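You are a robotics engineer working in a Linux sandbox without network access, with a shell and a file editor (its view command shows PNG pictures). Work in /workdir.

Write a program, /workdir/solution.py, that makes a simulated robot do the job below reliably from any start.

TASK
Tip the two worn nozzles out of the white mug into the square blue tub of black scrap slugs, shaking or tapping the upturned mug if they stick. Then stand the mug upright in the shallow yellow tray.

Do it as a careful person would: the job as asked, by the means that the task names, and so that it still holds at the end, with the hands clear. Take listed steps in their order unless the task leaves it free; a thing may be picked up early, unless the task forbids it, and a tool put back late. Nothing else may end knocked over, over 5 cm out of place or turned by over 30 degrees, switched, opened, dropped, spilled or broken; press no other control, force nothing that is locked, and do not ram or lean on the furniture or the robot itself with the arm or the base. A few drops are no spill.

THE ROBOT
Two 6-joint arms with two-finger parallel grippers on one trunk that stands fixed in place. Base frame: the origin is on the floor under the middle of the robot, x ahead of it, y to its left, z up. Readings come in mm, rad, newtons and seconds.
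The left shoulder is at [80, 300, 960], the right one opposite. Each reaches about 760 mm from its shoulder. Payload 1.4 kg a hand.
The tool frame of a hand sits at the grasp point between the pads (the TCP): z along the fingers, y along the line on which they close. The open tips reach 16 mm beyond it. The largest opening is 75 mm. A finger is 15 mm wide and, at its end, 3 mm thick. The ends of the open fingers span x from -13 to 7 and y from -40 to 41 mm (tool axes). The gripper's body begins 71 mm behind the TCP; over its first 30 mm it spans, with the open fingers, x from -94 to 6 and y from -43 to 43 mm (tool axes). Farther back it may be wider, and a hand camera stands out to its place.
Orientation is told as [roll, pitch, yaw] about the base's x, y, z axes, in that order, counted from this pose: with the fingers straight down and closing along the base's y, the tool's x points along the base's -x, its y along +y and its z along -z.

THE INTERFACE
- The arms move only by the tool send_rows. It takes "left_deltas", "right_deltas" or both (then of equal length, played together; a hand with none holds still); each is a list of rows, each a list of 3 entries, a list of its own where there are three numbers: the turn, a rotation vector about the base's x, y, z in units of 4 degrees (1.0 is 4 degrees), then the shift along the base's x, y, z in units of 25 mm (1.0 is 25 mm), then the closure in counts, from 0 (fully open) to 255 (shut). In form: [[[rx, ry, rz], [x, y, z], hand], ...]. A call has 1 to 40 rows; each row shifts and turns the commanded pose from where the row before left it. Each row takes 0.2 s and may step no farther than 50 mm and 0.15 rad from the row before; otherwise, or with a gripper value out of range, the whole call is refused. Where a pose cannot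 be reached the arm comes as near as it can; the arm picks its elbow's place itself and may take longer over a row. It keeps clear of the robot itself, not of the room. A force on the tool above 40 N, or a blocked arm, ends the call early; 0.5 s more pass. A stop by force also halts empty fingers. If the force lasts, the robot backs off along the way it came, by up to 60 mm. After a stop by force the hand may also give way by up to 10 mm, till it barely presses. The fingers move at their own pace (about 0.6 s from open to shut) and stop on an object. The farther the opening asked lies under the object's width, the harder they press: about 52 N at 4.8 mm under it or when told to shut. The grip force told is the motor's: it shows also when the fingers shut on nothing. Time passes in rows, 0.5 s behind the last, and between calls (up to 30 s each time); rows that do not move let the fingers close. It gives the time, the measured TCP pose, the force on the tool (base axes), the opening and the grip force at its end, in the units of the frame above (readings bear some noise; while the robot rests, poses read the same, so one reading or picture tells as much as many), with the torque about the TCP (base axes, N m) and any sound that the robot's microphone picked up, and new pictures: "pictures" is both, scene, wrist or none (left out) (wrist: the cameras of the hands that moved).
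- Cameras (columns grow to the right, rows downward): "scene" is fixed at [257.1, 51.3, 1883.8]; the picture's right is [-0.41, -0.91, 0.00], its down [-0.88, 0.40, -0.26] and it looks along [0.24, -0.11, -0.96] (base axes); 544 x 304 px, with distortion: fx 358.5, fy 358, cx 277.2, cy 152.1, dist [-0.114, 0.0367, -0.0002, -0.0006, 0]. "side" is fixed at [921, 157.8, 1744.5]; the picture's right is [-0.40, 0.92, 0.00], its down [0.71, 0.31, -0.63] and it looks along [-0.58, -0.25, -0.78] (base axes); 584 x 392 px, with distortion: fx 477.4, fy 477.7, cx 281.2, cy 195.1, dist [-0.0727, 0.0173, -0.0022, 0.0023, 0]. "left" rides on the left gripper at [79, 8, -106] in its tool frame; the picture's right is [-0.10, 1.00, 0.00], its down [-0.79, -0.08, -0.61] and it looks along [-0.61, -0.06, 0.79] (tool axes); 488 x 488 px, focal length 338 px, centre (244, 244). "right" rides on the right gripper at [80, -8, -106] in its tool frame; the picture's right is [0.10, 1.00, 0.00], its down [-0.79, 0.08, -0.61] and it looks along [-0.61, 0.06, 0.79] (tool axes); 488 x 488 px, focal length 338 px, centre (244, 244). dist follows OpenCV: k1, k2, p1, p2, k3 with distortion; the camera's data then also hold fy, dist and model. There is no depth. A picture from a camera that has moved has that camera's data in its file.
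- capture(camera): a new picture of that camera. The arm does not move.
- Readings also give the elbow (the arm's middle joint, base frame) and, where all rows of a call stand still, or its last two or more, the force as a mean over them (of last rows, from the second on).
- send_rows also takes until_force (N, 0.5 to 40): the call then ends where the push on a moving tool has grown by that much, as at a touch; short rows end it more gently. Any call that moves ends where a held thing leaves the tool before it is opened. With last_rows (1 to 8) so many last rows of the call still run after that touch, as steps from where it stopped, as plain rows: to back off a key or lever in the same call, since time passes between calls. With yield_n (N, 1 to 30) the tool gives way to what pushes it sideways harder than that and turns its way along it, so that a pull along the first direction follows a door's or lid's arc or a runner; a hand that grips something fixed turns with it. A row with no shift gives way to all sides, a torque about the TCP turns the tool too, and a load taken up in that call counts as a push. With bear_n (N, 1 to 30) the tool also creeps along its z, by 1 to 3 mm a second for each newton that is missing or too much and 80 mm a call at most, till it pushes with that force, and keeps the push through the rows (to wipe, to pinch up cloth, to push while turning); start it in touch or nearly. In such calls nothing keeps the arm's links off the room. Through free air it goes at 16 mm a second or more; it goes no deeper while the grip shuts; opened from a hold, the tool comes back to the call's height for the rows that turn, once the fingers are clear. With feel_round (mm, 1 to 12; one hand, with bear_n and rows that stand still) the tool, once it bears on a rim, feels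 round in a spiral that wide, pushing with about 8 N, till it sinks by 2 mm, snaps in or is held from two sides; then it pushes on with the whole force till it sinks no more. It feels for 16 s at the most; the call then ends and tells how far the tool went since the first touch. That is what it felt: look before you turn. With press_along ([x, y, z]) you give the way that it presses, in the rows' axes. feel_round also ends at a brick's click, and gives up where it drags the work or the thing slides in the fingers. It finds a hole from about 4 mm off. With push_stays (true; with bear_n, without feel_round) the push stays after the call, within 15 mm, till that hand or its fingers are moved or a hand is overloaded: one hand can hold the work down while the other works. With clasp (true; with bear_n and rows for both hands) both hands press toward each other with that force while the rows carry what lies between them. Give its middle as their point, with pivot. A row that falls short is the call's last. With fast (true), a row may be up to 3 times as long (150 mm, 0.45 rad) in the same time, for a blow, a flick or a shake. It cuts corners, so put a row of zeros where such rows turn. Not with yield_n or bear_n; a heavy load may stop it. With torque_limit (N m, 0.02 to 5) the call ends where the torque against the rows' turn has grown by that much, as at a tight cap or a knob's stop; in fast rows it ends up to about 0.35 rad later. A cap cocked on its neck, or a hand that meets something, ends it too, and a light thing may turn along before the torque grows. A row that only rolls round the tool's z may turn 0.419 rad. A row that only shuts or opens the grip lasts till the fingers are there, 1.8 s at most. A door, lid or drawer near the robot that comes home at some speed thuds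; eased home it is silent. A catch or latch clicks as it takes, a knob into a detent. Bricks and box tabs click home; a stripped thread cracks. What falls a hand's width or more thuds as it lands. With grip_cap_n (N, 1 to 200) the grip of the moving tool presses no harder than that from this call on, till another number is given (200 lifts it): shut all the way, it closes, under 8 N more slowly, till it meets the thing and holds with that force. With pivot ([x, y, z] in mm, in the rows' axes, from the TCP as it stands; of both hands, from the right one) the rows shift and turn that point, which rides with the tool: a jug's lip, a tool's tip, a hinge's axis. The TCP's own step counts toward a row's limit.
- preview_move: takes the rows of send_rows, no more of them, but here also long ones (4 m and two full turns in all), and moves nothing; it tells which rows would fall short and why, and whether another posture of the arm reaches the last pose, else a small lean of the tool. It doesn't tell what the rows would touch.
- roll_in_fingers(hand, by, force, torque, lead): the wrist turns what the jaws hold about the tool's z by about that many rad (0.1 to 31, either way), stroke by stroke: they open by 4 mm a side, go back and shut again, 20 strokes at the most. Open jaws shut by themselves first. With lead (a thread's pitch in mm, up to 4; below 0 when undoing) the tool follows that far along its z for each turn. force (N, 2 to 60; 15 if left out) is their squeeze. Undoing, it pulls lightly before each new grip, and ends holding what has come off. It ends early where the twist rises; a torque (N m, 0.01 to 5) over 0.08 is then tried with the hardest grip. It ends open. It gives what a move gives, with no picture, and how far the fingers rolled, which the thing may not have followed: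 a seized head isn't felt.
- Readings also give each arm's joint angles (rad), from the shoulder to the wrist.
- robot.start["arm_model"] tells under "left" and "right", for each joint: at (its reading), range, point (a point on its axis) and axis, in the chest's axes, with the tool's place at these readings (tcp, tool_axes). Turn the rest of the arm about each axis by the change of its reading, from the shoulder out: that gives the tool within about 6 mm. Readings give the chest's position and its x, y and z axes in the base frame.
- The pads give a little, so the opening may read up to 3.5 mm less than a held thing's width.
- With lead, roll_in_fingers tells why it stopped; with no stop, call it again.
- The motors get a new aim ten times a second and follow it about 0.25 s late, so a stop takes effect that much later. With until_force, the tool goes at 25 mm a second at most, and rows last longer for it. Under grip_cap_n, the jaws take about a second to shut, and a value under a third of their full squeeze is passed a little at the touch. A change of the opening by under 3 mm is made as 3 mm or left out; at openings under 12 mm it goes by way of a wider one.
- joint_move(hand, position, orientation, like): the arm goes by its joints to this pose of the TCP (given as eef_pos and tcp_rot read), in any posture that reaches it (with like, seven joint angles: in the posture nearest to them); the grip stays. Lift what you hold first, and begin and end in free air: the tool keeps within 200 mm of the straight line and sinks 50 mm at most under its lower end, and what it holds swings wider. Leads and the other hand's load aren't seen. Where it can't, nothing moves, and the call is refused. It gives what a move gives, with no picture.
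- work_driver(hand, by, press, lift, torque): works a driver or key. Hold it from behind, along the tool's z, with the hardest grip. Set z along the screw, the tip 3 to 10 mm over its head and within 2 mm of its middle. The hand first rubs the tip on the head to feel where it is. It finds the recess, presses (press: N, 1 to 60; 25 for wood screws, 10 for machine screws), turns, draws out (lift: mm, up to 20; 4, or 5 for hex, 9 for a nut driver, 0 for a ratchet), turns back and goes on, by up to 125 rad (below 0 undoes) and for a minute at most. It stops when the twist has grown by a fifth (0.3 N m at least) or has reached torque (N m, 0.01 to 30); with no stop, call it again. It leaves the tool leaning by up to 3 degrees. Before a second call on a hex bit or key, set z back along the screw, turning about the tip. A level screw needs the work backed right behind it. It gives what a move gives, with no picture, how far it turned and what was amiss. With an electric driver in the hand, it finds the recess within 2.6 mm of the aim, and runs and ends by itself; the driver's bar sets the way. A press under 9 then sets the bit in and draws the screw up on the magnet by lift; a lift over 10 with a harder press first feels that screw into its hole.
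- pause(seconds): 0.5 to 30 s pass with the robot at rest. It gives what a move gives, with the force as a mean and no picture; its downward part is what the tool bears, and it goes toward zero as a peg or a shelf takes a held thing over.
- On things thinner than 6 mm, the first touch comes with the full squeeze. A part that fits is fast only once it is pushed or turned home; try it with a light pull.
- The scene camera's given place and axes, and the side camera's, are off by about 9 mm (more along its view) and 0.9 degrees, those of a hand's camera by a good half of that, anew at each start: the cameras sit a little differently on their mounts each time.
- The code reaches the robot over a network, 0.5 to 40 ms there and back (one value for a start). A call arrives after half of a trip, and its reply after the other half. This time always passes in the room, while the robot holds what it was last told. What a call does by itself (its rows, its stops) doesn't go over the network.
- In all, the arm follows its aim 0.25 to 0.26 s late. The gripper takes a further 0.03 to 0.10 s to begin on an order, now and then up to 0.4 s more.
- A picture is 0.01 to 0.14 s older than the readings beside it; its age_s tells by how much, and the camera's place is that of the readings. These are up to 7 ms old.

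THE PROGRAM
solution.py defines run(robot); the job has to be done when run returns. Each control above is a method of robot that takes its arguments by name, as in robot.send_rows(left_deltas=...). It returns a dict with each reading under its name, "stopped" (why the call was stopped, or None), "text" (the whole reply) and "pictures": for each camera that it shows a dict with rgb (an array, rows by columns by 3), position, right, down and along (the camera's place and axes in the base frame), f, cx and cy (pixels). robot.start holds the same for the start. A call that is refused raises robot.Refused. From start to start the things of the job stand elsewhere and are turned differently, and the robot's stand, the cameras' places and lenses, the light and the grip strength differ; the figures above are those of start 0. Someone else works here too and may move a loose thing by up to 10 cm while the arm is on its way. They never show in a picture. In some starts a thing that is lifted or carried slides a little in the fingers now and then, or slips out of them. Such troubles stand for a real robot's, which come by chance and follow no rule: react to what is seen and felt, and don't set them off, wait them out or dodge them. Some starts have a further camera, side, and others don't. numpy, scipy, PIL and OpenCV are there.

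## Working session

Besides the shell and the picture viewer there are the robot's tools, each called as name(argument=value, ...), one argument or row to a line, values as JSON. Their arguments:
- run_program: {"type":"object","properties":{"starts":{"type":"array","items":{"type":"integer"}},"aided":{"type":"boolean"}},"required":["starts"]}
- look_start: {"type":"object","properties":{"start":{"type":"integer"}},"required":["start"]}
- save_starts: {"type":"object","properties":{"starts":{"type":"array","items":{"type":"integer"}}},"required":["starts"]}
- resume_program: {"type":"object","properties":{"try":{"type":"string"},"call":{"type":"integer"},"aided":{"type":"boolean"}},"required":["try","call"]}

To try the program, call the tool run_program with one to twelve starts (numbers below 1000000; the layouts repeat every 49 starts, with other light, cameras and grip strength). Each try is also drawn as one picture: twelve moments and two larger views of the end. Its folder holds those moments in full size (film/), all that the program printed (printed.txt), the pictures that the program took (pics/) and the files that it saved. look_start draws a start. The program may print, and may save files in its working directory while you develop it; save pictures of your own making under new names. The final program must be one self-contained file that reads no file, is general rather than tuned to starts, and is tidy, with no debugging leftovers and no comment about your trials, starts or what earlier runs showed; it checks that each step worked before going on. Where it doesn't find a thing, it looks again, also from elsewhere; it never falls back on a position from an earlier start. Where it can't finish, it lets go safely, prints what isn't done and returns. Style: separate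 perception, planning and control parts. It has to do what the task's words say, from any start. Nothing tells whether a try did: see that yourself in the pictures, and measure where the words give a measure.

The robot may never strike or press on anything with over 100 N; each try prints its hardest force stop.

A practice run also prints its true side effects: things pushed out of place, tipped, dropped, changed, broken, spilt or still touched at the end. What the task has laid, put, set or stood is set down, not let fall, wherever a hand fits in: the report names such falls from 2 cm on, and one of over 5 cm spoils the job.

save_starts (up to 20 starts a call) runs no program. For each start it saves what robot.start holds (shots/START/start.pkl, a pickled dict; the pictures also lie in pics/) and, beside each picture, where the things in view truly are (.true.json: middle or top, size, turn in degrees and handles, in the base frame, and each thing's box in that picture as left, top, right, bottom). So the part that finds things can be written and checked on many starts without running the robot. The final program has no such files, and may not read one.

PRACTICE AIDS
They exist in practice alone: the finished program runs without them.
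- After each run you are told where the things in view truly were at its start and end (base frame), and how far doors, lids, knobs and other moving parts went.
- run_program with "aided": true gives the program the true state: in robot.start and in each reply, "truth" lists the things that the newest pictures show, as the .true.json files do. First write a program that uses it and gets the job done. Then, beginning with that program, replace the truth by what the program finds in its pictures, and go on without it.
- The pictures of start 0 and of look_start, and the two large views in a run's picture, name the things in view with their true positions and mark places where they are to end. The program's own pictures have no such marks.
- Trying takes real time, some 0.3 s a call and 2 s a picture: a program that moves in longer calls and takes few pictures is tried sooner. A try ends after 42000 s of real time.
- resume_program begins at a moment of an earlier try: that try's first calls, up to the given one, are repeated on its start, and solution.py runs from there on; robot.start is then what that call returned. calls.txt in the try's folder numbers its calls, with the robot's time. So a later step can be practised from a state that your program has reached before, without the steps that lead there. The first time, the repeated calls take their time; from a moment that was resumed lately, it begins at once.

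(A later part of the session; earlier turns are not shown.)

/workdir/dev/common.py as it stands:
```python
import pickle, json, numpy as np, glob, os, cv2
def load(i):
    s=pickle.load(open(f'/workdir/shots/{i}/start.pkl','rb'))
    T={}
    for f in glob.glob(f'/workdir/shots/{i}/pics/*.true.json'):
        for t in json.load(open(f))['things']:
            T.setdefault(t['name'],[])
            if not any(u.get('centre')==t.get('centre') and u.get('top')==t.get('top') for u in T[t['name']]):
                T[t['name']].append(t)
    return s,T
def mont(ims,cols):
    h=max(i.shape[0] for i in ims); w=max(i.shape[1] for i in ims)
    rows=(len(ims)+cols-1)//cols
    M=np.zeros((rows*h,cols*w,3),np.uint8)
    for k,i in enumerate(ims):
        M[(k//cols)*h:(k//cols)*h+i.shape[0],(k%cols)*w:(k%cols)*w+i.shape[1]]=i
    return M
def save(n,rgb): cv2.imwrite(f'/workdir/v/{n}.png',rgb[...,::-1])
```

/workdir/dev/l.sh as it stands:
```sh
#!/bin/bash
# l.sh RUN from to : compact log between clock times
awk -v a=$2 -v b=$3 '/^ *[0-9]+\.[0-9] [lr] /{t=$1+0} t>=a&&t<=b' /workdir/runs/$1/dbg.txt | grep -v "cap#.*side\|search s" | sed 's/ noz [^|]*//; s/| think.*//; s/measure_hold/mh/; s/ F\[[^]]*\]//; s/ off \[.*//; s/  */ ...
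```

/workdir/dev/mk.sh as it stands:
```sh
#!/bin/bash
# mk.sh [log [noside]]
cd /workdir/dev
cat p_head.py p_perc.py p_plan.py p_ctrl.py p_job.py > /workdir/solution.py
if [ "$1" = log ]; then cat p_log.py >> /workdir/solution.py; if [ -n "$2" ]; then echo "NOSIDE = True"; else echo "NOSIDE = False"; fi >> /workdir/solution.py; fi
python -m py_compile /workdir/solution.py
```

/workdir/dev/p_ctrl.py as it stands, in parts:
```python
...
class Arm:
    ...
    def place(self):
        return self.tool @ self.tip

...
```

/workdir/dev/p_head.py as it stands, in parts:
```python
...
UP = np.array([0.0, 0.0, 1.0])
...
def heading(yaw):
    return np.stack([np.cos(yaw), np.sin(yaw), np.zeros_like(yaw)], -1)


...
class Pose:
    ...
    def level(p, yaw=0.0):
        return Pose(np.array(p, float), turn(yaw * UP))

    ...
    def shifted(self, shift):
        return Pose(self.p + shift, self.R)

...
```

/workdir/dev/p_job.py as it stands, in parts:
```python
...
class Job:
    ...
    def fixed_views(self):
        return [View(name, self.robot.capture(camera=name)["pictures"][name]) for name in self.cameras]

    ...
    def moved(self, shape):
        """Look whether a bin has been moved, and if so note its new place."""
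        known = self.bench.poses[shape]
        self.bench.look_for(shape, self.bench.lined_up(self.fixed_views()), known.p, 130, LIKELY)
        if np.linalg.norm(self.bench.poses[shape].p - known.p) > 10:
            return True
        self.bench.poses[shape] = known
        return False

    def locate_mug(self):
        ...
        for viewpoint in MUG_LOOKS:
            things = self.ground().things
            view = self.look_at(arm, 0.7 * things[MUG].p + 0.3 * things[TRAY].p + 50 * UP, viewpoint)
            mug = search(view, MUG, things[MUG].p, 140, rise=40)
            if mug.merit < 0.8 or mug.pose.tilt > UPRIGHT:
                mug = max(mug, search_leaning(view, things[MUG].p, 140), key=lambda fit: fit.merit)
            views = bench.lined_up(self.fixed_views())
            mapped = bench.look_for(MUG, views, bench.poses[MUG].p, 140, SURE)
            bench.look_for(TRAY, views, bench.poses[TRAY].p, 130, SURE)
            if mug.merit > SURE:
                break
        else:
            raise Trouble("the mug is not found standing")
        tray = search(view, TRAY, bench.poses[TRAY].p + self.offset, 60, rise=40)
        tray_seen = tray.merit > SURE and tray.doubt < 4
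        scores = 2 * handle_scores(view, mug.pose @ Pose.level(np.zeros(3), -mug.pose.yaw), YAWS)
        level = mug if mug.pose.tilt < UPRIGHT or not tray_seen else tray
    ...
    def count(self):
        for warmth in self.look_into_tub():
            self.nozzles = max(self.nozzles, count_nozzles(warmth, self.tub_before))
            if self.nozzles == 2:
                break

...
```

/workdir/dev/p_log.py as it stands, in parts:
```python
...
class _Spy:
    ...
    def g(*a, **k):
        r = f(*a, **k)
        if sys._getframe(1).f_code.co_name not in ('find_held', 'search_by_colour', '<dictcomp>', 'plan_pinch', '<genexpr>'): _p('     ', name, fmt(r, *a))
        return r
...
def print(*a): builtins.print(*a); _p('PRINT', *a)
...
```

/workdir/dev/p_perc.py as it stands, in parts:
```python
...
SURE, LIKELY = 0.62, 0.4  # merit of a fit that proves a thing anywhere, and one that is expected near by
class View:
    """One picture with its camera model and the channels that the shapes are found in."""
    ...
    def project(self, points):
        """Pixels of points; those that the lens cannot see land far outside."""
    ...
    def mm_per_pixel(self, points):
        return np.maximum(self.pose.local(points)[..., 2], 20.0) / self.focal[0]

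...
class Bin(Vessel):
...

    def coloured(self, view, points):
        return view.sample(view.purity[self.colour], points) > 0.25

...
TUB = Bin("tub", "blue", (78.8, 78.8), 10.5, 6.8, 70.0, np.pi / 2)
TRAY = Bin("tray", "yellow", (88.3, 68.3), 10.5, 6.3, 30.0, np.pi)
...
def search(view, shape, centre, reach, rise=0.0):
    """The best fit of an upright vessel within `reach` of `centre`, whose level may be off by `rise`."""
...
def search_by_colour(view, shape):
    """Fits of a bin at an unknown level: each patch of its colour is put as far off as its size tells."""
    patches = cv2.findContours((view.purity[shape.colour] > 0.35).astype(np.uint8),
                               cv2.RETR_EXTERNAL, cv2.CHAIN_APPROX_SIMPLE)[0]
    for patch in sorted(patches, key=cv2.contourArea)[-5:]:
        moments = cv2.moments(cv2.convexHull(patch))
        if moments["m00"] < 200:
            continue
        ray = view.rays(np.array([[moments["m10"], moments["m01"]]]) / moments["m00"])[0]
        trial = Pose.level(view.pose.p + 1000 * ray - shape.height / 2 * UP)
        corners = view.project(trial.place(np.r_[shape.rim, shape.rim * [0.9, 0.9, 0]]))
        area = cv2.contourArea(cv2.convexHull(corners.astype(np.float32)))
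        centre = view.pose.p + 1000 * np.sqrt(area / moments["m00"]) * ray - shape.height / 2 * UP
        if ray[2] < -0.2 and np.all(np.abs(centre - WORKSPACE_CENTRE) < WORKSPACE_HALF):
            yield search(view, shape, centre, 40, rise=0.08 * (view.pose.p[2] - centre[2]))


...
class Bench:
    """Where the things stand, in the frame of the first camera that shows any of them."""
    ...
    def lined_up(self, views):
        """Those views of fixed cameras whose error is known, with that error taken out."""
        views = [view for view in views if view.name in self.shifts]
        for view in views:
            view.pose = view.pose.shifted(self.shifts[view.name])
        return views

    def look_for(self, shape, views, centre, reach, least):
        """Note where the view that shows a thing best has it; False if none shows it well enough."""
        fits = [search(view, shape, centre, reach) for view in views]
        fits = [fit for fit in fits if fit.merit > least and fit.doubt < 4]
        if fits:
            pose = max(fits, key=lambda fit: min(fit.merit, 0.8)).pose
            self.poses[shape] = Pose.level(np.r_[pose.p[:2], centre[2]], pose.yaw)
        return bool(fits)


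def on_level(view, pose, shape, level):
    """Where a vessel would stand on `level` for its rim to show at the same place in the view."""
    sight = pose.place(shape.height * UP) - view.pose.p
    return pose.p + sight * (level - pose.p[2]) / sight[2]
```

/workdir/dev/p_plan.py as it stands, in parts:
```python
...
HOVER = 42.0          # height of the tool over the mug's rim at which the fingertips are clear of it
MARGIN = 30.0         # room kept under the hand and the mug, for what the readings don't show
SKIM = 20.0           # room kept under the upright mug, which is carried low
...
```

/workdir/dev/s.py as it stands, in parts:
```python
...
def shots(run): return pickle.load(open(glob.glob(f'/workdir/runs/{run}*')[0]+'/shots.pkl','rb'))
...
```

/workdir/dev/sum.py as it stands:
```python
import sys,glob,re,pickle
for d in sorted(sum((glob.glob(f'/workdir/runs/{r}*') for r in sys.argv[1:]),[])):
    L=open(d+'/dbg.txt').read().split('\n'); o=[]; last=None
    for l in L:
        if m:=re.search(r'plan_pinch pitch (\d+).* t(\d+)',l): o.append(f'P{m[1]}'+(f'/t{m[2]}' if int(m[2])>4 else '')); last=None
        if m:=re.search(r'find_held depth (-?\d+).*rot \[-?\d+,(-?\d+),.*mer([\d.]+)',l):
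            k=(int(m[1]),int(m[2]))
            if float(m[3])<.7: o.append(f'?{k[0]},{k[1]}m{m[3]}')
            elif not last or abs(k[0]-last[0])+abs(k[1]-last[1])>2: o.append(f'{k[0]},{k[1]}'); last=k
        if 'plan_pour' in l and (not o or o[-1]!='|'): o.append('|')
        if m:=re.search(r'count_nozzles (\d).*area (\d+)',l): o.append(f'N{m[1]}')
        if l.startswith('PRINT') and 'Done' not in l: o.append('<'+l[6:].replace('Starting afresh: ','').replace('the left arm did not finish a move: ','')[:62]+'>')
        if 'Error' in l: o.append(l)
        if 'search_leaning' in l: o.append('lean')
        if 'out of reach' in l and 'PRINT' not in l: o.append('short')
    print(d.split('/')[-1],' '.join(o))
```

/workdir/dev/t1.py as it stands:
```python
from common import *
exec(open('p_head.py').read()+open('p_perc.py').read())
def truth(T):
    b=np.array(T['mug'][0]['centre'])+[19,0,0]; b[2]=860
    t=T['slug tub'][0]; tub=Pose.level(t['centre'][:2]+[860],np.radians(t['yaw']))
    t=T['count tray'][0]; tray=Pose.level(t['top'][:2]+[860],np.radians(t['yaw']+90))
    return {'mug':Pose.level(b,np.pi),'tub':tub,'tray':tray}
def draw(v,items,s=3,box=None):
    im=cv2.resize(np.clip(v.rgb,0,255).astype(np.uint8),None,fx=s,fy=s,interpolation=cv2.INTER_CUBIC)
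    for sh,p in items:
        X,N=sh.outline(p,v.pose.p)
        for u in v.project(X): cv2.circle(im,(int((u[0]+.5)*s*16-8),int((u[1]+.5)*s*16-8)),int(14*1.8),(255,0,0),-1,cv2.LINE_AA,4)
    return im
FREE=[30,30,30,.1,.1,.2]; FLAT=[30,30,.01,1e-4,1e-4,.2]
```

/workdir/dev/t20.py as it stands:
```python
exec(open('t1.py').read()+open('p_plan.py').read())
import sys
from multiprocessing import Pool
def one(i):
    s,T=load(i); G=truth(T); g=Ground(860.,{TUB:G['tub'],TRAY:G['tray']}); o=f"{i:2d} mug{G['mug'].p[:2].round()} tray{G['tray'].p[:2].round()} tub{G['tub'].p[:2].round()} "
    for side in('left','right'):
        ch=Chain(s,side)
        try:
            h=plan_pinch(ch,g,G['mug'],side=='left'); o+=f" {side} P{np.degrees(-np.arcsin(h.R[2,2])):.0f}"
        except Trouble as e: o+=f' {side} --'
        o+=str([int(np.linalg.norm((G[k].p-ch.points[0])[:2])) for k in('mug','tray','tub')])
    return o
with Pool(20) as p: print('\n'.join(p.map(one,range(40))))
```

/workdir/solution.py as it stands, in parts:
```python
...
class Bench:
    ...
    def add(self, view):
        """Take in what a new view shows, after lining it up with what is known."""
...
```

run_program(
  starts=[81,72,84,86,98,99,100,101],
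  aided=true,
)

```text
start 81: the program ran to its end; ended at 102 s after 55 calls; force stops 0; side effects: none; picture: runs/025_start81/film.png
truly, at the start (base frame, mm): mug middle [502.0, 226.0, 907.0], turned 180.0 degrees; slug tub middle [534.0, -107.0, 895.0], turned -20.0 degrees; flush nozzle middle [535.0, 226.0, 877.0], turned -90.0 degrees; flush nozzle middle [505.0, 226.0, 877.0], turned -90.0 degrees; count tray top [520.0, 91.0, 864.0], turned -90.0 degrees; clover slug middle [502.0, -137.0, 871.0], turned 47.0 degrees; spline slug middle [502.0, -135.0, 885.0], turned 40.0 degrees; cross slug middle [533.0, -152.0, 871.0], turned -107.0 degrees; hexagon slug middle [489.0, -104.0, 871.0], turned 154.0 degrees; square slug middle [533.0, -115.0, 871.0], turned 143.0 degrees; round slug middle [567.0, -136.0, 871.0], turned -85.0 degrees; round slug middle [516.0, -83.0, 871.0], turned 85.0 degrees; oval slug middle [567.0, -101.0, 871.0], turned -114.0 degrees; wire cutter three length handwheel middle [327.0, 40.0, 787.0], turned to 0.0 degrees (shut 0.0, open 360.0); star slug middle [547.0, -69.0, 871.0], turned 157.0 degrees; counting tray middle [520.0, 91.0, 875.0], turned -90.0 degrees
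truly, at the end (base frame, mm): mug middle [503.0, 101.0, 911.0], turned 162.0 degrees; slug tub middle [534.0, -107.0, 895.0], turned -20.0 degrees; flush nozzle middle [532.0, -43.0, 873.0], turned 154.0 degrees; count tray top [520.0, 91.0, 864.0], turned -90.0 degrees; spline slug middle [502.0, -135.0, 885.0], turned 40.0 degrees; clover slug middle [502.0, -137.0, 871.0], turned 47.0 degrees; cross slug middle [533.0, -152.0, 871.0], turned -107.0 degrees; hexagon slug middle [489.0, -104.0, 871.0], turned 154.0 degrees
truly, parts that move: wire cutter three length handwheel turns from 0 (shut) to 360 (open) degrees: 0 at the start, 0 to 0 on the way, 0 at the end; wire cutter three toggle clamp turns from 0 (shut) to 72 (open) degrees: -0 at the start, -0 to -0 on the way, -0 at the end; wire cutter three clamp arm turns from 0 (shut) to 72 (open) degrees: 1 at the start, 1 to 1 on the way, 1 at the end; wire cutter three clamp pad slides from 0 (shut) to 2 (open) mm: -0 at the start, -0 to -0 on the way, -0 at the end
Done: both nozzles are in the tub and the mug stands in the tray.

start 72: the program ran to its end; ended at 167 s after 102 calls; force stops 0; side effects: none; picture: runs/025_start72/film.png
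truly, at the start (base frame, mm): mug middle [441.0, 160.0, 907.0], turned 180.0 degrees; slug tub middle [547.0, -189.0, 895.0], turned 7.0 degrees; flush nozzle middle [474.0, 160.0, 877.0], turned -90.0 degrees; flush nozzle middle [444.0, 160.0, 877.0], turned -90.0 degrees; count tray top [439.0, 32.0, 864.0], turned -88.0 degrees; hexagon slug middle [505.0, -207.0, 871.0], turned -179.0 degrees; spline slug middle [531.0, -228.0, 885.0], turned 67.0 degrees; round slug middle [520.0, -175.0, 871.0], turned 112.0 degrees; square slug middle [550.0, -196.0, 871.0], turned 170.0 degrees; cross slug middle [566.0, -229.0, 871.0], turned -80.0 degrees; counting tray middle [439.0, 32.0, 875.0], turned -88.0 degrees; star slug middle [541.0, -149.0, 871.0], turned -176.0 degrees; wire cutter three length handwheel middle [327.0, 40.0, 787.0], turned to -0.0 degrees (shut 0.0, open 360.0); oval slug middle [573.0, -168.0, 871.0], turned -87.0 degrees; round slug middle [589.0, -200.0, 871.0], turned -58.0 degrees; shop rag middle [650.0, -410.0, 687.0], its own corners [[563.0, -331.0, 686.0], [562.0, -491.0, 686.0], [739.0, -499.0, 686.0], [738.0, -322.0, 686.0]], 99% lying open
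truly, at the end (base frame, mm): mug middle [423.0, 37.0, 911.0], turned -173.0 degrees; slug tub middle [547.0, -189.0, 895.0], turned 7.0 degrees; flush nozzle middle [507.0, -257.0, 873.0], turned 97.0 degrees; count tray top [439.0, 32.0, 864.0], turned -88.0 degrees; spline slug middle [531.0, -228.0, 885.0], turned 67.0 degrees; hexagon slug middle [505.0, -207.0, 871.0], turned -179.0 degrees; clover slug middle [532.0, -230.0, 871.0], turned 74.0 degrees; cross slug middle [566.0, -229.0, 871.0], turned -80.0 degrees; round slug middle [520.0, -175.0, 871.0], turned 112.0 degrees; square slug middle [550.0, -196.0, 871.0], turned 170.0 degrees; round slug middle [589.0, -200.0, 871.0], turned -58.0 degrees; star slug middle [541.0, -149.0, 871.0], turned -176.0 degrees; oval slug middle [573.0, -168.0, 871.0], turned -87.0 degrees
truly, parts that move: wire cutter three length handwheel turns from 0 (shut) to 360 (open) degrees: -0 at the start, -0 to -0 on the way, 0 at the end; wire cutter three toggle clamp turns from 0 (shut) to 72 (open) degrees: -0 at the start, -0 to -0 on the way, -0 at the end; wire cutter three clamp arm turns from 0 (shut) to 72 (open) degrees: 1 at the start, 1 to 1 on the way, 1 at the end; wire cutter three clamp pad slides from 0 (shut) to 2 (open) mm: -0 at the start, -0 to -0 on the way, -0 at the end
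Starting afresh: the mug has slid in the fingers
Starting afresh: the mug has slid in the fingers
Done: both nozzles are in the tub and the mug stands in the tray.

start 84: the program ran to its end; ended at 102 s after 55 calls; force stops 0; side effects: none; picture: runs/025_start84/film.png
truly, at the start (base frame, mm): mug middle [502.0, 240.0, 907.0], turned 180.0 degrees; slug tub middle [532.0, -87.0, 895.0], turned -169.0 degrees; flush nozzle middle [535.0, 240.0, 877.0], turned -90.0 degrees; flush nozzle middle [505.0, 240.0, 877.0], turned -90.0 degrees; count tray top [520.0, 105.0, 864.0], turned -90.0 degrees; oval slug middle [507.0, -109.0, 871.0], turned 98.0 degrees; star slug middle [541.0, -126.0, 871.0], turned 8.0 degrees; wire cutter three length handwheel middle [327.0, 90.0, 787.0], turned to 0.0 degrees (shut 0.0, open 360.0); round slug middle [489.0, -79.0, 871.0], turned 126.0 degrees; square slug middle [529.0, -80.0, 871.0], turned -6.0 degrees; round slug middle [560.0, -99.0, 871.0], turned -64.0 degrees; cross slug middle [510.0, -48.0, 871.0], turned 104.0 degrees; counting tray middle [520.0, 105.0, 875.0], turned -90.0 degrees; hexagon slug middle [572.0, -66.0, 871.0], turned 6.0 degrees; spline slug middle [545.0, -46.0, 885.0], turned -108.0 degrees; shop rag middle [650.0, -360.0, 687.0], its own corners [[563.0, -281.0, 686.0], [562.0, -441.0, 686.0], [739.0, -449.0, 686.0], [738.0, -272.0, 686.0]], 99% lying open
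truly, at the end (base frame, mm): mug middle [518.0, 112.0, 911.0], turned 160.0 degrees; slug tub middle [532.0, -87.0, 895.0], turned -169.0 degrees; flush nozzle middle [490.0, -147.0, 873.0], turned 124.0 degrees; flush nozzle middle [529.0, -27.0, 876.0], turned -30.0 degrees; count tray top [520.0, 105.0, 864.0], turned -90.0 degrees; oval slug middle [507.0, -109.0, 871.0], turned 98.0 degrees; wire cutter three length handwheel middle [327.0, 90.0, 787.0], turned to 0.0 degrees (shut 0.0, open 360.0); star slug middle [541.0, -126.0, 871.0], turned 8.0 degrees; counting tray middle [520.0, 105.0, 875.0], turned -90.0 degrees
truly, parts that move: wire cutter three length handwheel turns from 0 (shut) to 360 (open) degrees: 0 at the start, 0 to 0 on the way, 0 at the end; wire cutter three toggle clamp turns from 0 (shut) to 72 (open) degrees: -0 at the start, -0 to -0 on the way, -0 at the end; wire cutter three clamp arm turns from 0 (shut) to 72 (open) degrees: 1 at the start, 1 to 1 on the way, 1 at the end; wire cutter three clamp pad slides from 0 (shut) to 2 (open) mm: -0 at the start, -0 to -0 on the way, -0 at the end
Done: both nozzles are in the tub and the mug stands in the tray.

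start 86: the program ran to its end; ended at 102 s after 56 calls; force stops 0; side effects: none; picture: runs/025_start86/film.png
truly, at the start (base frame, mm): mug middle [502.0, 283.0, 907.0], turned 180.0 degrees; slug tub middle [535.0, -95.0, 895.0], turned -164.0 degrees; flush nozzle middle [535.0, 283.0, 877.0], turned -90.0 degrees; flush nozzle middle [505.0, 283.0, 877.0], turned -90.0 degrees; count tray top [520.0, 148.0, 864.0], turned -90.0 degrees; oval slug middle [513.0, -120.0, 871.0], turned 103.0 degrees; star slug middle [547.0, -133.0, 871.0], turned 13.0 degrees; round slug middle [492.0, -91.0, 871.0], turned 131.0 degrees; square slug middle [531.0, -88.0, 871.0], turned -1.0 degrees; round slug middle [564.0, -104.0, 871.0], turned -59.0 degrees; counting tray middle [520.0, 148.0, 875.0], turned -90.0 degrees; cross slug middle [510.0, -58.0, 871.0], turned 109.0 degrees; wire cutter three length handwheel middle [327.0, 40.0, 787.0], turned to 0.0 degrees (shut 0.0, open 360.0); spline slug middle [544.0, -53.0, 885.0], turned -103.0 degrees; hexagon slug middle [573.0, -70.0, 871.0], turned 11.0 degrees; shop rag middle [650.0, -410.0, 687.0], its own corners [[563.0, -331.0, 686.0], [562.0, -491.0, 686.0], [739.0, -499.0, 686.0], [738.0, -322.0, 686.0]], 99% lying open
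truly, at the end (base frame, mm): mug middle [503.0, 161.0, 911.0], turned 159.0 degrees; slug tub middle [535.0, -95.0, 895.0], turned -164.0 degrees; flush nozzle middle [466.0, -64.0, 873.0], turned 178.0 degrees; flush nozzle middle [491.0, -169.0, 873.0], turned -25.0 degrees; count tray top [520.0, 148.0, 864.0], turned -90.0 degrees; counting tray middle [520.0, 148.0, 875.0], turned -90.0 degrees
truly, parts that move: wire cutter three length handwheel turns from 0 (shut) to 360 (open) degrees: 0 at the start, 0 to 0 on the way, 0 at the end; wire cutter three toggle clamp turns from 0 (shut) to 72 (open) degrees: -0 at the start, -0 to -0 on the way, -0 at the end; wire cutter three clamp arm turns from 0 (shut) to 72 (open) degrees: 1 at the start, 1 to 1 on the way, 1 at the end
Done: both nozzles are in the tub and the mug stands in the tray.

start 98: the program ran to its end; ended at 104 s after 56 calls; force stops 0; side effects: none; picture: runs/025_start98/film.png
truly, at the start (base frame, mm): mug middle [502.0, 170.0, 907.0], turned 180.0 degrees; slug tub middle [558.0, -151.0, 895.0], turned 79.0 degrees; flush nozzle middle [535.0, 170.0, 877.0], turned -90.0 degrees; flush nozzle middle [505.0, 170.0, 877.0], turned -90.0 degrees; count tray top [531.0, 41.0, 864.0], turned -91.0 degrees; round slug middle [537.0, -173.0, 871.0], turned -176.0 degrees; hexagon slug middle [563.0, -196.0, 871.0], turned -106.0 degrees; star slug middle [518.0, -145.0, 871.0], turned -104.0 degrees; square slug middle [566.0, -151.0, 871.0], turned -117.0 degrees; spline slug middle [591.0, -178.0, 885.0], turned 140.0 degrees; oval slug middle [546.0, -120.0, 871.0], turned -14.0 degrees; wire cutter three length handwheel middle [327.0, 90.0,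 787.0], turned to 0.0 degrees (shut 0.0, open 360.0); cross slug middle [602.0, -145.0, 871.0], turned -8.0 degrees; round slug middle [581.0, -114.0, 871.0], turned 14.0 degrees; counting tray middle [531.0, 41.0, 875.0], turned -91.0 degrees; shop rag middle [650.0, -360.0, 687.0], its own corners [[563.0, -281.0, 686.0], [562.0, -441.0, 686.0], [739.0, -449.0, 686.0], [738.0, -272.0, 686.0]], 99% lying open
truly, at the end (base frame, mm): mug middle [513.0, 50.0, 911.0], turned 161.0 degrees; slug tub middle [558.0, -151.0, 895.0], turned 79.0 degrees; flush nozzle middle [542.0, -94.0, 874.0], turned -53.0 degrees; flush nozzle middle [508.0, -78.0, 873.0], turned -145.0 degrees; count tray top [531.0, 41.0, 864.0], turned -91.0 degrees; round slug middle [537.0, -173.0, 871.0], turned -176.0 degrees; hexagon slug middle [563.0, -196.0, 871.0], turned -106.0 degrees; star slug middle [518.0, -145.0, 871.0], turned -104.0 degrees; spline slug middle [591.0, -178.0, 885.0], turned 140.0 degrees; clover slug middle [593.0, -178.0, 871.0], turned 147.0 degrees; square slug middle [566.0, -151.0, 871.0], turned -117.0 degrees; oval slug middle [546.0, -121.0, 871.0], turned -13.0 degrees
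truly, parts that move: wire cutter three length handwheel turns from 0 (shut) to 360 (open) degrees: 0 at the start, 0 to 0 on the way, 0 at the end; wire cutter three toggle clamp turns from 0 (shut) to 72 (open) degrees: -0 at the start, -0 to -0 on the way, -0 at the end; wire cutter three clamp arm turns from 0 (shut) to 72 (open) degrees: 1 at the start, 1 to 1 on the way, 1 at the end; wire cutter three clamp pad slides from 0 (shut) to 2 (open) mm: -0 at the start, -0 to -0 on the way, -0 at the end
Done: both nozzles are in the tub and the mug stands in the tray.

start 99: the program ran to its end; ended at 103 s after 57 calls; force stops 0; side effects: none; picture: runs/025_start99/film.png
truly, at the start (base frame, mm): mug middle [502.0, 204.0, 907.0], turned 180.0 degrees; slug tub middle [466.0, -114.0, 895.0], turned -56.0 degrees; flush nozzle middle [535.0, 204.0, 877.0], turned -90.0 degrees; flush nozzle middle [505.0, 204.0, 877.0], turned -90.0 degrees; count tray top [520.0, 69.0, 864.0], turned -90.0 degrees; cross slug middle [439.0, -149.0, 871.0], turned -143.0 degrees; round slug middle [475.0, -157.0, 871.0], turned -121.0 degrees; spline slug middle [424.0, -118.0, 885.0], turned 4.0 degrees; square slug middle [461.0, -120.0, 871.0], turned 107.0 degrees; oval slug middle [496.0, -128.0, 871.0], turned -150.0 degrees; hexagon slug middle [431.0, -85.0, 871.0], turned 118.0 degrees; round slug middle [466.0, -84.0, 871.0], turned 49.0 degrees; star slug middle [499.0, -91.0, 871.0], turned 121.0 degrees; counting tray middle [520.0, 69.0, 875.0], turned -90.0 degrees; wire cutter three length handwheel middle [327.0, 40.0, 787.0], turned to 0.0 degrees (shut 0.0, open 360.0); shop rag middle [650.0, -410.0, 687.0], its own corners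 [[563.0, -331.0, 686.0], [562.0, -491.0, 686.0], [739.0, -499.0, 686.0], [738.0, -322.0, 686.0]], 99% lying open
truly, at the end (base frame, mm): mug middle [503.0, 82.0, 911.0], turned 160.0 degrees; slug tub middle [466.0, -114.0, 895.0], turned -56.0 degrees; flush nozzle middle [456.0, -53.0, 881.0], turned 157.0 degrees; flush nozzle middle [401.0, -91.0, 873.0], turned 170.0 degrees; count tray top [520.0, 69.0, 864.0], turned -90.0 degrees; cross slug middle [439.0, -149.0, 871.0], turned -143.0 degrees; round slug middle [475.0, -157.0, 871.0], turned -121.0 degrees; spline slug middle [424.0, -118.0, 885.0], turned 4.0 degrees; square slug middle [461.0, -120.0, 871.0], turned 107.0 degrees; oval slug middle [496.0, -128.0, 871.0], turned -150.0 degrees; hexagon slug middle [431.0, -85.0, 871.0], turned 118.0 degrees; round slug middle [466.0, -84.0, 871.0], turned 49.0 degrees; star slug middle [499.0, -91.0, 871.0], turned 121.0 degrees
truly, parts that move: wire cutter three length handwheel turns from 0 (shut) to 360 (open) degrees: 0 at the start, 0 to 0 on the way, 0 at the end; wire cutter three toggle clamp turns from 0 (shut) to 72 (open) degrees: -0 at the start, -0 to -0 on the way, -0 at the end; wire cutter three clamp arm turns from 0 (shut) to 72 (open) degrees: 1 at the start, 1 to 1 on the way, 1 at the end; wire cutter three clamp pad slides from 0 (shut) to 2 (open) mm: -0 at the start, -0 to -0 on the way, -0 at the end
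Done: both nozzles are in the tub and the mug stands in the tray.

start 100: the program ran to its end; ended at 109 s after 60 calls; force stops 0; side effects: none; picture: runs/025_start100/film.png
truly, at the start (base frame, mm): mug middle [513.0, 160.0, 907.0], turned 180.0 degrees; slug tub middle [570.0, -185.0, 895.0], turned -134.0 degrees; flush nozzle middle [546.0, 160.0, 877.0], turned -90.0 degrees; flush nozzle middle [516.0, 160.0, 877.0], turned -90.0 degrees; count tray top [556.0, 18.0, 864.0], turned 96.0 degrees; round slug middle [530.0, -203.0, 871.0], turned 161.0 degrees; oval slug middle [563.0, -217.0, 871.0], turned 133.0 degrees; cross slug middle [530.0, -166.0, 871.0], turned 139.0 degrees; square slug middle [564.0, -181.0, 871.0], turned 29.0 degrees; star slug middle [600.0, -212.0, 871.0], turned 43.0 degrees; spline slug middle [557.0, -144.0, 885.0], turned -73.0 degrees; round slug middle [600.0, -178.0, 871.0], turned -29.0 degrees; hexagon slug middle [591.0, -145.0, 871.0], turned 41.0 degrees; wire cutter three length handwheel middle [377.0, 40.0, 787.0], turned to 0.0 degrees (shut 0.0, open 360.0); counting tray middle [556.0, 18.0, 875.0], turned 96.0 degrees; shop rag middle [700.0, -410.0, 687.0], its own corners [[613.0, -331.0, 686.0], [612.0, -491.0, 686.0], [789.0, -499.0, 686.0], [788.0, -322.0, 686.0]], 99% lying open
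truly, at the end (base frame, mm): mug middle [538.0, 27.0, 911.0], turned 164.0 degrees; slug tub middle [570.0, -185.0, 895.0], turned -134.0 degrees; flush nozzle middle [571.0, -101.0, 873.0], turned 68.0 degrees; flush nozzle middle [507.0, -198.0, 873.0], turned -25.0 degrees; count tray top [556.0, 18.0, 864.0], turned 96.0 degrees; round slug middle [530.0, -203.0, 871.0], turned 161.0 degrees; oval slug middle [563.0, -217.0, 871.0], turned 133.0 degrees; cross slug middle [530.0, -166.0, 871.0], turned 139.0 degrees; square slug middle [564.0, -181.0, 871.0], turned 29.0 degrees; star slug middle [600.0, -212.0, 871.0], turned 43.0 degrees; spline slug middle [557.0, -145.0, 885.0], turned -73.0 degrees; round slug middle [600.0, -178.0, 871.0], turned -29.0 degrees
truly, parts that move: wire cutter three length handwheel turns from 0 (shut) to 360 (open) degrees: 0 at the start, 0 to 0 on the way, 0 at the end; wire cutter three toggle clamp turns from 0 (shut) to 72 (open) degrees: -0 at the start, -0 to -0 on the way, -0 at the end; wire cutter three clamp arm turns from 0 (shut) to 72 (open) degrees: 1 at the start, 1 to 1 on the way, 1 at the end
Done: both nozzles are in the tub and the mug stands in the tray.

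start 101: the program ran to its end; ended at 103 s after 55 calls; force stops 0; side effects: none; picture: runs/025_start101/film.png
truly, at the start (base frame, mm): mug middle [502.0, 255.0, 907.0], turned 180.0 degrees; slug tub middle [490.0, -174.0, 895.0], turned 76.0 degrees; flush nozzle middle [535.0, 255.0, 877.0], turned -90.0 degrees; flush nozzle middle [505.0, 255.0, 877.0], turned -90.0 degrees; count tray top [520.0, 120.0, 864.0], turned -90.0 degrees; round slug middle [468.0, -194.0, 871.0], turned -179.0 degrees; star slug middle [451.0, -166.0, 871.0], turned -107.0 degrees; hexagon slug middle [492.0, -220.0, 871.0], turned -109.0 degrees; square slug middle [498.0, -174.0, 871.0], turned -121.0 degrees; oval slug middle [480.0, -142.0, 871.0], turned -17.0 degrees; spline slug middle [521.0, -203.0, 885.0], turned 137.0 degrees; clover slug middle [523.0, -203.0, 871.0], turned 143.0 degrees; cross slug middle [535.0, -170.0, 871.0], turned -11.0 degrees; round slug middle [515.0, -138.0, 871.0], turned 11.0 degrees; wire cutter three length handwheel middle [327.0, 40.0, 787.0], turned to 0.0 degrees (shut 0.0, open 360.0); counting tray middle [520.0, 120.0, 875.0], turned -90.0 degrees
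truly, at the end (base frame, mm): mug middle [502.0, 137.0, 911.0], turned 155.0 degrees; slug tub middle [490.0, -174.0, 895.0], turned 76.0 degrees; flush nozzle middle [419.0, -207.0, 873.0], turned -100.0 degrees; flush nozzle middle [469.0, -111.0, 873.0], turned -70.0 degrees; count tray top [520.0, 120.0, 864.0], turned -90.0 degrees; hexagon slug middle [492.0, -220.0, 871.0], turned -109.0 degrees; round slug middle [468.0, -194.0, 871.0], turned -179.0 degrees; star slug middle [451.0, -166.0, 871.0], turned -107.0 degrees; spline slug middle [521.0, -203.0, 885.0], turned 137.0 degrees; clover slug middle [523.0, -203.0, 871.0], turned 143.0 degrees; square slug middle [498.0, -174.0, 871.0], turned -121.0 degrees; oval slug middle [480.0, -142.0, 871.0], turned -17.0 degrees; cross slug middle [535.0, -170.0, 871.0], turned -11.0 degrees; round slug middle [515.0, -138.0, 871.0], turned 11.0 degrees; counting tray middle [520.0, 120.0, 875.0], turned -90.0 degrees
truly, parts that move: wire cutter three length handwheel turns from 0 (shut) to 360 (open) degrees: 0 at the start, 0 to 0 on the way, -0 at the end; wire cutter three toggle clamp turns from 0 (shut) to 72 (open) degrees: -0 at the start, -0 to -0 on the way, -0 at the end; wire cutter three clamp arm turns from 0 (shut) to 72 (open) degrees: 1 at the start, 1 to 1 on the way, 1 at the end
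Done: both nozzles are in the tub and the mug stands in the tray.
```

```bash
cd /workdir/dev && python sum.py 025 | cut -c1-260; for d in ../runs/025*; do echo $(basename $d) $(grep "POUR err" $d/dbg.txt | sed 's/ *POUR err//; s/ tub.*/;/; s/tilt //; s/gap /g/'); done; grep -v "track left\|>track_mug" <(./l.sh 025_start72 36 100) | grep "find_held\|PRINT\|pour>carry n\|lower n" | cut -c1-120
```

```text
025_start100 P55 30,0 | N2
025_start101 P60 34,-1 31,-4 | 29,-6 | 27,-7 N2 24,-9
025_start72 P60 32,0 0,2 <the mug has slid in the fingers> P60 31,0 -9,-1 <the mug has slid in the fingers> P60 30,0 | 20,-7 | 18,-9 10,-9 N2
025_start81 P60 31,0 | 26,-3 N2
025_start84 P60 28,0 | N2
025_start86 P60 34,0 | 33,-2 N2
025_start98 P60 34,0 32,-2 | N2
025_start99 P60 34,0 | ?34,0m0.64 | ?34,-1m0.66 N2
025_start100 [-4,10,-9] 55 55 g33; [-3,42,-8] 54 55 g21; [-3,41,-8] 135 136 g37; [-2,43,-8] 56 56 g42;
025_start101 [7,7,-9] 56 56 g45; [10,5,-10] 129 130 g35; [7,11,-9] 53 55 g35;
025_start72 [5,-5,-22] 56 56 g46; [12,-9,-22] 124 131 g36; [-4,4,-19] 52 56 g44;
025_start81 [-6,10,-9] 54 57 g45; [1,-2,-10] 127 130 g33; [-6,2,-13] 56 56 g48;
025_start84 [9,7,-12] 56 56 g44; [4,4,-13] 130 130 g46; [8,7,-14] 55 55 g34;
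025_start86 [3,10,-13] 54 56 g46; [12,-1,-12] 125 130 g35; [1,5,-14] 53 55 g35;
025_start98 [-1,11,-9] 55 55 g27; [-2,6,-10] 130 131 g37; [-2,11,-9] 54 55 g37;
025_start99 [-3,13,-11] 54 56 g35; [2,4,-12] 122 125 g51; [-3,12,-10] 55 57 g55;
 find_held depth 32 moved [4,-1,-0] rot [3,-0,-1] sup0.87 mer0.89 at [460,158,868] t3
 40.9 l pour>carry n6 at[471,191,971] e[0,1,-8][-0,0,0] g4.8 
 find_held depth -0 moved [-9,1,-31] rot [-1,2,1] sup0.80 mer0.81 at [463,162,874] t4
PRINT Starting afresh: the mug has slid in the fingers
 find_held depth -0 moved [-9,1,-31] rot [-1,2,1] sup0.81 mer0.81 at [462,163,874] t5
 43.0 l let_go>put_back>lower n6 at[471,198,970] e[3,-0,-5][0,0,0] g4.8 
 find_held depth -0 moved [-9,1,-31] rot [-1,2,1] sup0.82 mer0.82 at [465,162,875] t0
 45.5 l let_go>put_back>lower n9 at[467,200,962] e[-1,1,2][0,-0,-0] g4.8 
 find_held depth 31 moved [2,-1,-1] rot [1,0,-0] sup0.84 mer0.87 at [462,164,867] t1
 73.0 l pour>carry n6 at[476,196,977] e[3,-0,-2][-0,-1,0] g5.1 
 find_held depth -9 moved [-12,2,-39] rot [-0,-1,0] sup0.91 mer0.86 at [475,160,873] t2
PRINT Starting afresh: the mug has slid in the fingers
 find_held depth -9 moved [-12,2,-39] rot [-0,-0,0] sup0.90 mer0.86 at [475,160,873] t2
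 74.8 l let_go>put_back>lower n5 at[480,197,982] e[0,-1,-1][0,-1,0] g5.1 
 find_held depth -8 moved [-12,2,-39] rot [-1,-1,1] sup0.90 mer0.85 at [477,160,878] t1
 77.3 l let_go>put_back>lower n9 at[478,198,970] e[-1,0,3][0,-0,-0] g5.1 
```

```bash
cd /workdir/dev && grep -n "search scene tub\|moved" ../runs/025_start100/dbg.txt | grep -v find_held | cut -c1-110; cat > t24.py <<'EOF'
exec(open('t1.py').read())
import sys
from multiprocessing import Pool
def one(d):
    S=pickle.load(open(d+'/shots.pkl','rb')); o=[]; first=None
    for k,s in enumerate(S):
        if s['where'].endswith('moved') and s['name'] in s['shifts']:
            first=first or s['bench']
            shape=TRAY if 'stand' in s['where'] else TUB
            v=View(s['name'],s['pic']); v.pose=v.pose.shifted(s['shifts'][s['name']]); kn=Pose(*first[shape.name])
            f=search(v,shape,kn.p,130); g=search(v,shape,kn.p,12)
            o.append((d.split('/')[-1],k,s['name'],shape.name,s['where'][:6],round(np.linalg.norm((f.pose.p-kn.p)[:2])),round(f.merit,2),round(f.doubt,1),'at old',round(np.linalg.norm((g.pose.p-kn.p)[:2])),round(g.merit,2)))
    return o
with Pool(40) as p: R=sum(p.map(one,sorted(sum((glob.glob(f'/workdir/runs/{r}*') for r in sys.argv[1:]),[]))),[])
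R=[r for r in R if r[0] not in('022_start38','024_start81')]
print(len(R))
for n in('tub','tray'): print(n,np.percentile([r[6] for r in R if r[3]==n],[1,5,25,50,75]))
for r in R:
    if r[5]>7 and r[6]>.33: print(*r)
EOF
OMP_NUM_THREADS=1 python t24.py 021 022 023 024 025
```

```text
6:      search scene tub [569,-162,877] y45 t0.5 sup1.00 mer0.92 d1.2
9:   cap#1 scene look_into_tub>moved mug [532,160,860] y180 t0 noz [546,160,877] [516,160,877] 
10:      search scene tub [569,-162,877] y45 t0.5 sup1.00 mer0.92 d1.2
51:   cap#12 scene pour>moved mug [562,28,914] y165 t1 noz [576,25,932] [547,33,931] | think [564,25,916] t1
52:      search scene tub [568,-161,877] y45 t0.3 sup0.64 mer0.62 d1.7
58:   cap#14 scene pour>moved mug [608,-190,954] y92 t55 noz [616,-206,984] [629,-182,983] | think [643,-210,9
59:      search scene tub [573,-127,877] y46 t0.2 sup0.43 mer0.45 d1.9
65:   cap#16 scene pour>moved mug [609,-172,944] y89 t54 noz [616,-188,972] [630,-165,972] | think [646,-191,9
66:      search scene tub [572,-127,877] y46 t0.0 sup0.38 mer0.37 d1.8
78:   cap#19 scene count>look_into_tub>moved mug [559,19,904] y163 t0 noz [571,-101,873] [507,-198,873] | thin
79:      search scene tub [568,-162,877] y46 t0.2 sup0.64 mer0.62 d1.7
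89:   cap#22 scene stand>moved mug [557,21,910] y164 t0 noz [571,-101,873] [507,-198,873] | think [561,20,913]
384
tub [0.3    0.391  0.5875 0.88   0.99  ]
tray [0.4081 0.45   0.5975 0.68   0.73  ]
021_start0 18 scene tub pour>m 8 0.48 1.4 at old 8 0.48
022_start12 18 scene tub pour>m 39 0.61 1.7 at old 27 0.48
022_start12 21 scene tub pour>m 39 0.36 2.2 at old 2 0.27
022_start12 24 scene tub pour>m 39 0.59 1.7 at old 1 0.4
022_start13 19 side tub pour>m 59 0.53 1.4 at old 3 0.51
022_start13 25 side tub pour>m 59 0.53 1.4 at old 3 0.46
022_start16 27 side tray stand> 8 0.62 1.3 at old 8 0.63
022_start2 18 scene tub pour>m 9 0.37 1.7 at old 9 0.37
022_start33 25 scene tub pour>m 10 0.59 1.2 at old 10 0.59
022_start33 34 side tray stand> 9 0.77 0.9 at old 9 0.77
023_start17 19 side tub pour>m 10 0.53 1.2 at old 10 0.53
023_start24 18 scene tub pour>m 20 0.4 2.0 at old 1 0.39
023_start28 18 scene tub pour>m 17 0.45 1.7 at old 0 0.48
023_start28 21 scene tub pour>m 16 0.42 1.8 at old 16 0.42
023_start33 18 scene tub pour>m 10 0.57 1.3 at old 10 0.57
023_start36 28 scene tub pour>m 37 0.43 2.1 at old 3 0.33
023_start39 19 side tub pour>m 43 0.48 1.5 at old 2 0.48
023_start39 22 side tub pour>m 42 0.4 1.9 at old 2 0.33
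023_start39 24 scene tub pour>m 11 0.38 1.9 at old 1 0.4
023_start39 25 side tub pour>m 43 0.53 1.6 at old 2 0.5
023_start6 18 scene tub pour>m 34 0.4 1.8 at old 2 0.31
024_start53 14 scene tub pour>m 31 0.62 1.7 at old 31 0.62
024_start68 15 scene tub pour>m 25 0.4 2.1 at old 1 0.37
024_start76 14 scene tub pour>m 23 0.63 1.5 at old 24 0.62
024_start76 18 scene tub pour>m 24 0.54 1.5 at old 1 0.46
024_start80 47 scene tub pour>m 30 0.4 1.8 at old 17 0.31
025_start100 14 scene tub pour>m 35 0.45 1.9 at old 1 0.4
025_start100 16 scene tub pour>m 35 0.37 1.9 at old 20 0.2
```

```bash
cd /workdir/dev && python - <<'EOF'
def sub(f, a, b):
    s=open(f).read(); assert s.count(a)==1,(f,a,s.count(a)); open(f,'w').write(s.replace(a,b))
sub('p_perc.py','''    def coloured(self, view, points):
''','''    def silhouette(self, view, pose):
        corners = view.project(pose.place(np.r_[self.rim, self.rim * [0.9, 0.9, 0]]))
        return cv2.convexHull(corners.astype(np.float32))

    def patches(self, view):
        return (view.purity[self.colour] > 0.35).astype(np.uint8)

    def covers(self, view, pose):
        """How much of its colour in the picture, in square mm, the bin accounts for at a pose."""
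        patches, hull = self.patches(view), [self.silhouette(view, pose).round().astype(np.int32)]
        mask = cv2.polylines(cv2.fillPoly(np.zeros_like(patches), hull, 1), hull, True, 1, thickness=3)
        return np.count_nonzero(patches & mask) * view.mm_per_pixel(pose.p) ** 2

    def coloured(self, view, points):
''')
sub('p_perc.py','''    patches = cv2.findContours((view.purity[shape.colour] > 0.35).astype(np.uint8),
                               cv2.RETR_EXTERNAL, cv2.CHAIN_APPROX_SIMPLE)[0]
''','''    patches = cv2.findContours(shape.patches(view), cv2.RETR_EXTERNAL, cv2.CHAIN_APPROX_SIMPLE)[0]
''')
sub('p_perc.py','''        trial = Pose.level(view.pose.p + 1000 * ray - shape.height / 2 * UP)
        corners = view.project(trial.place(np.r_[shape.rim, shape.rim * [0.9, 0.9, 0]]))
        area = cv2.contourArea(cv2.convexHull(corners.astype(np.float32)))
''','''        area = cv2.contourArea(shape.silhouette(view, Pose.level(view.pose.p + 1000 * ray - shape.height / 2 * UP)))
''')
sub('p_perc.py','''        return bool(fits)

''','''        return bool(fits)

    def follow(self, shape, views):
        """Note a bin's new place if it has been moved.  What hides a part of it can fake an edge, but no colour."""
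        known = self.poses[shape]
        poses = [fit.pose for fit in (search(view, shape, known.p, 130) for view in views) if fit.merit > LIKELY]
        gains = [sum(shape.covers(view, pose) - shape.covers(view, known) for view in views) for pose in poses]
        if max(gains, default=0) < 400:
            return False
        pose = poses[np.argmax(gains)]
        self.poses[shape] = Pose.level(np.r_[pose.p[:2], known.p[2]], pose.yaw)
        return True

''')
sub('p_job.py','''        known = self.bench.poses[shape]
        self.bench.look_for(shape, self.bench.lined_up(self.fixed_views()), known.p, 130, LIKELY)
        if np.linalg.norm(self.bench.poses[shape].p - known.p) > 10:
            return True
        self.bench.poses[shape] = known
        return False
''','''        return self.bench.follow(shape, self.bench.lined_up(self.fixed_views()))
''')
sub('p_job.py',"bench.look_for(TRAY, views, bench.poses[TRAY].p, 130, SURE)","bench.follow(TRAY, views)")
sub('p_plan.py',"MARGIN = 30.0 ","MARGIN = 36.0 ")
EOF
cat > t24.py <<'EOF'
exec(open('t1.py').read())
import sys,collections
from multiprocessing import Pool
def one(d):
    S=pickle.load(open(d+'/shots.pkl','rb')); o=[]; first=None; rng=np.random.default_rng(len(d)+int(d.split('start')[1]))
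    for k,s in enumerate(S):
        if s['where'].endswith('moved') and s['name']=='scene' and 'scene' in s['shifts']:
            first=first or s['bench']
            shape=TRAY if 'stand' in s['where'] else TUB
            G=[s]+([S[k+1]] if k+1<len(S) and S[k+1]['name']=='side' else [])
            B=Bench(); B.shifts=s['shifts']; V=B.lined_up([View(x['name'],x['pic']) for x in G]); kn=Pose(*first[shape.name]); e=[]
            for sh in (0,20,45,90):
                B.poses[shape]=kn.shifted(sh*heading(rng.uniform(0,6.3))); B.follow(shape,V); e.append(round(np.linalg.norm((B.poses[shape].p-kn.p)[:2])))
            kind=shape.name+('_over' if s['held'] is not None and (Pose(*s['tool'])@Pose(*s['held'])).tilt>.5 else '_held' if s['held'] is not None else '')+str(len(V))
            o.append((d.split('/')[-1],k,kind,e))
    return o
with Pool(40) as p: R=sum(p.map(one,sorted(sum((glob.glob(f'/workdir/runs/{r}*') for r in sys.argv[1:]),[]))),[])
R=[r for r in R if r[0] not in('022_start38','024_start81')]
for kind in sorted({r[2] for r in R}):
    E=np.array([r[3] for r in R if r[2]==kind]); print(kind,len(E),'>12mm:',(E>12).sum(0),'max',E.max(0))
for r in R:
    if r[3][0]>0: print(*r)
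EOF
OMP_NUM_THREADS=1 python t24.py 021 022 023 024 025; OMP_NUM_THREADS=1 python t20.py | awk '{for(i=1;i<=NF;i++) if($i=="left" && substr($(i+1),1,3)!="P60") printf "%s:%s ", $1, substr($(i+1),1,3)}'
```

```text
tray_held1 20 >12mm: [0 2 0 0] max [ 0 20  6  6]
tray_held2 26 >12mm: [0 0 0 0] max [9 9 9 9]
tub1 20 >12mm: [0 3 0 0] max [ 0 20  0  1]
tub2 26 >12mm: [0 1 0 0] max [ 0 20  3  3]
tub_held1 41 >12mm: [0 9 3 2] max [ 0 20 45 90]
tub_held2 53 >12mm: [0 0 0 0] max [0 3 3 3]
tub_over1 25 >12mm: [ 0 14 12 12] max [ 0 20 45 90]
tub_over2 34 >12mm: [0 5 2 1] max [ 0 20 45 43]
022_start33 33 tray_held2 [9, 9, 9, 9]
2:P55 6:P55 25:P50 29:P55 30:P50 33:P45 38:P50 39:P55 
```

```bash
cd /workdir/dev && python - <<'EOF'
import pickle,glob,numpy as np,json
n=0
for d in sorted(glob.glob('/workdir/runs/02[1-5]*')):
    S=pickle.load(open(d+'/shots.pkl','rb')); first={}; n+=1; out=set()
    for s in S:
        if s['held'] is not None: break
        for t in s['truth'] or []:
            if t['name'] in('mug','slug tub','counting tray','shop rag'):
                c=np.array(t['centre']); first.setdefault(t['name'],c)
                if np.linalg.norm(c-first[t['name']])>8: out.add((t['name'],s['where']))
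    if out: print(d,out)
print(n,'runs checked')
EOF
python -m pyflakes p_head.py 2>/dev/null; ./mk.sh && python -m pyflakes ../solution.py; awk 'length>120{print FILENAME": "FNR": "length}' ../solution.py; wc -l ../solution.py
```

```text
48 runs checked
1320 ../solution.py
python3.13: No module named pyflakes
```

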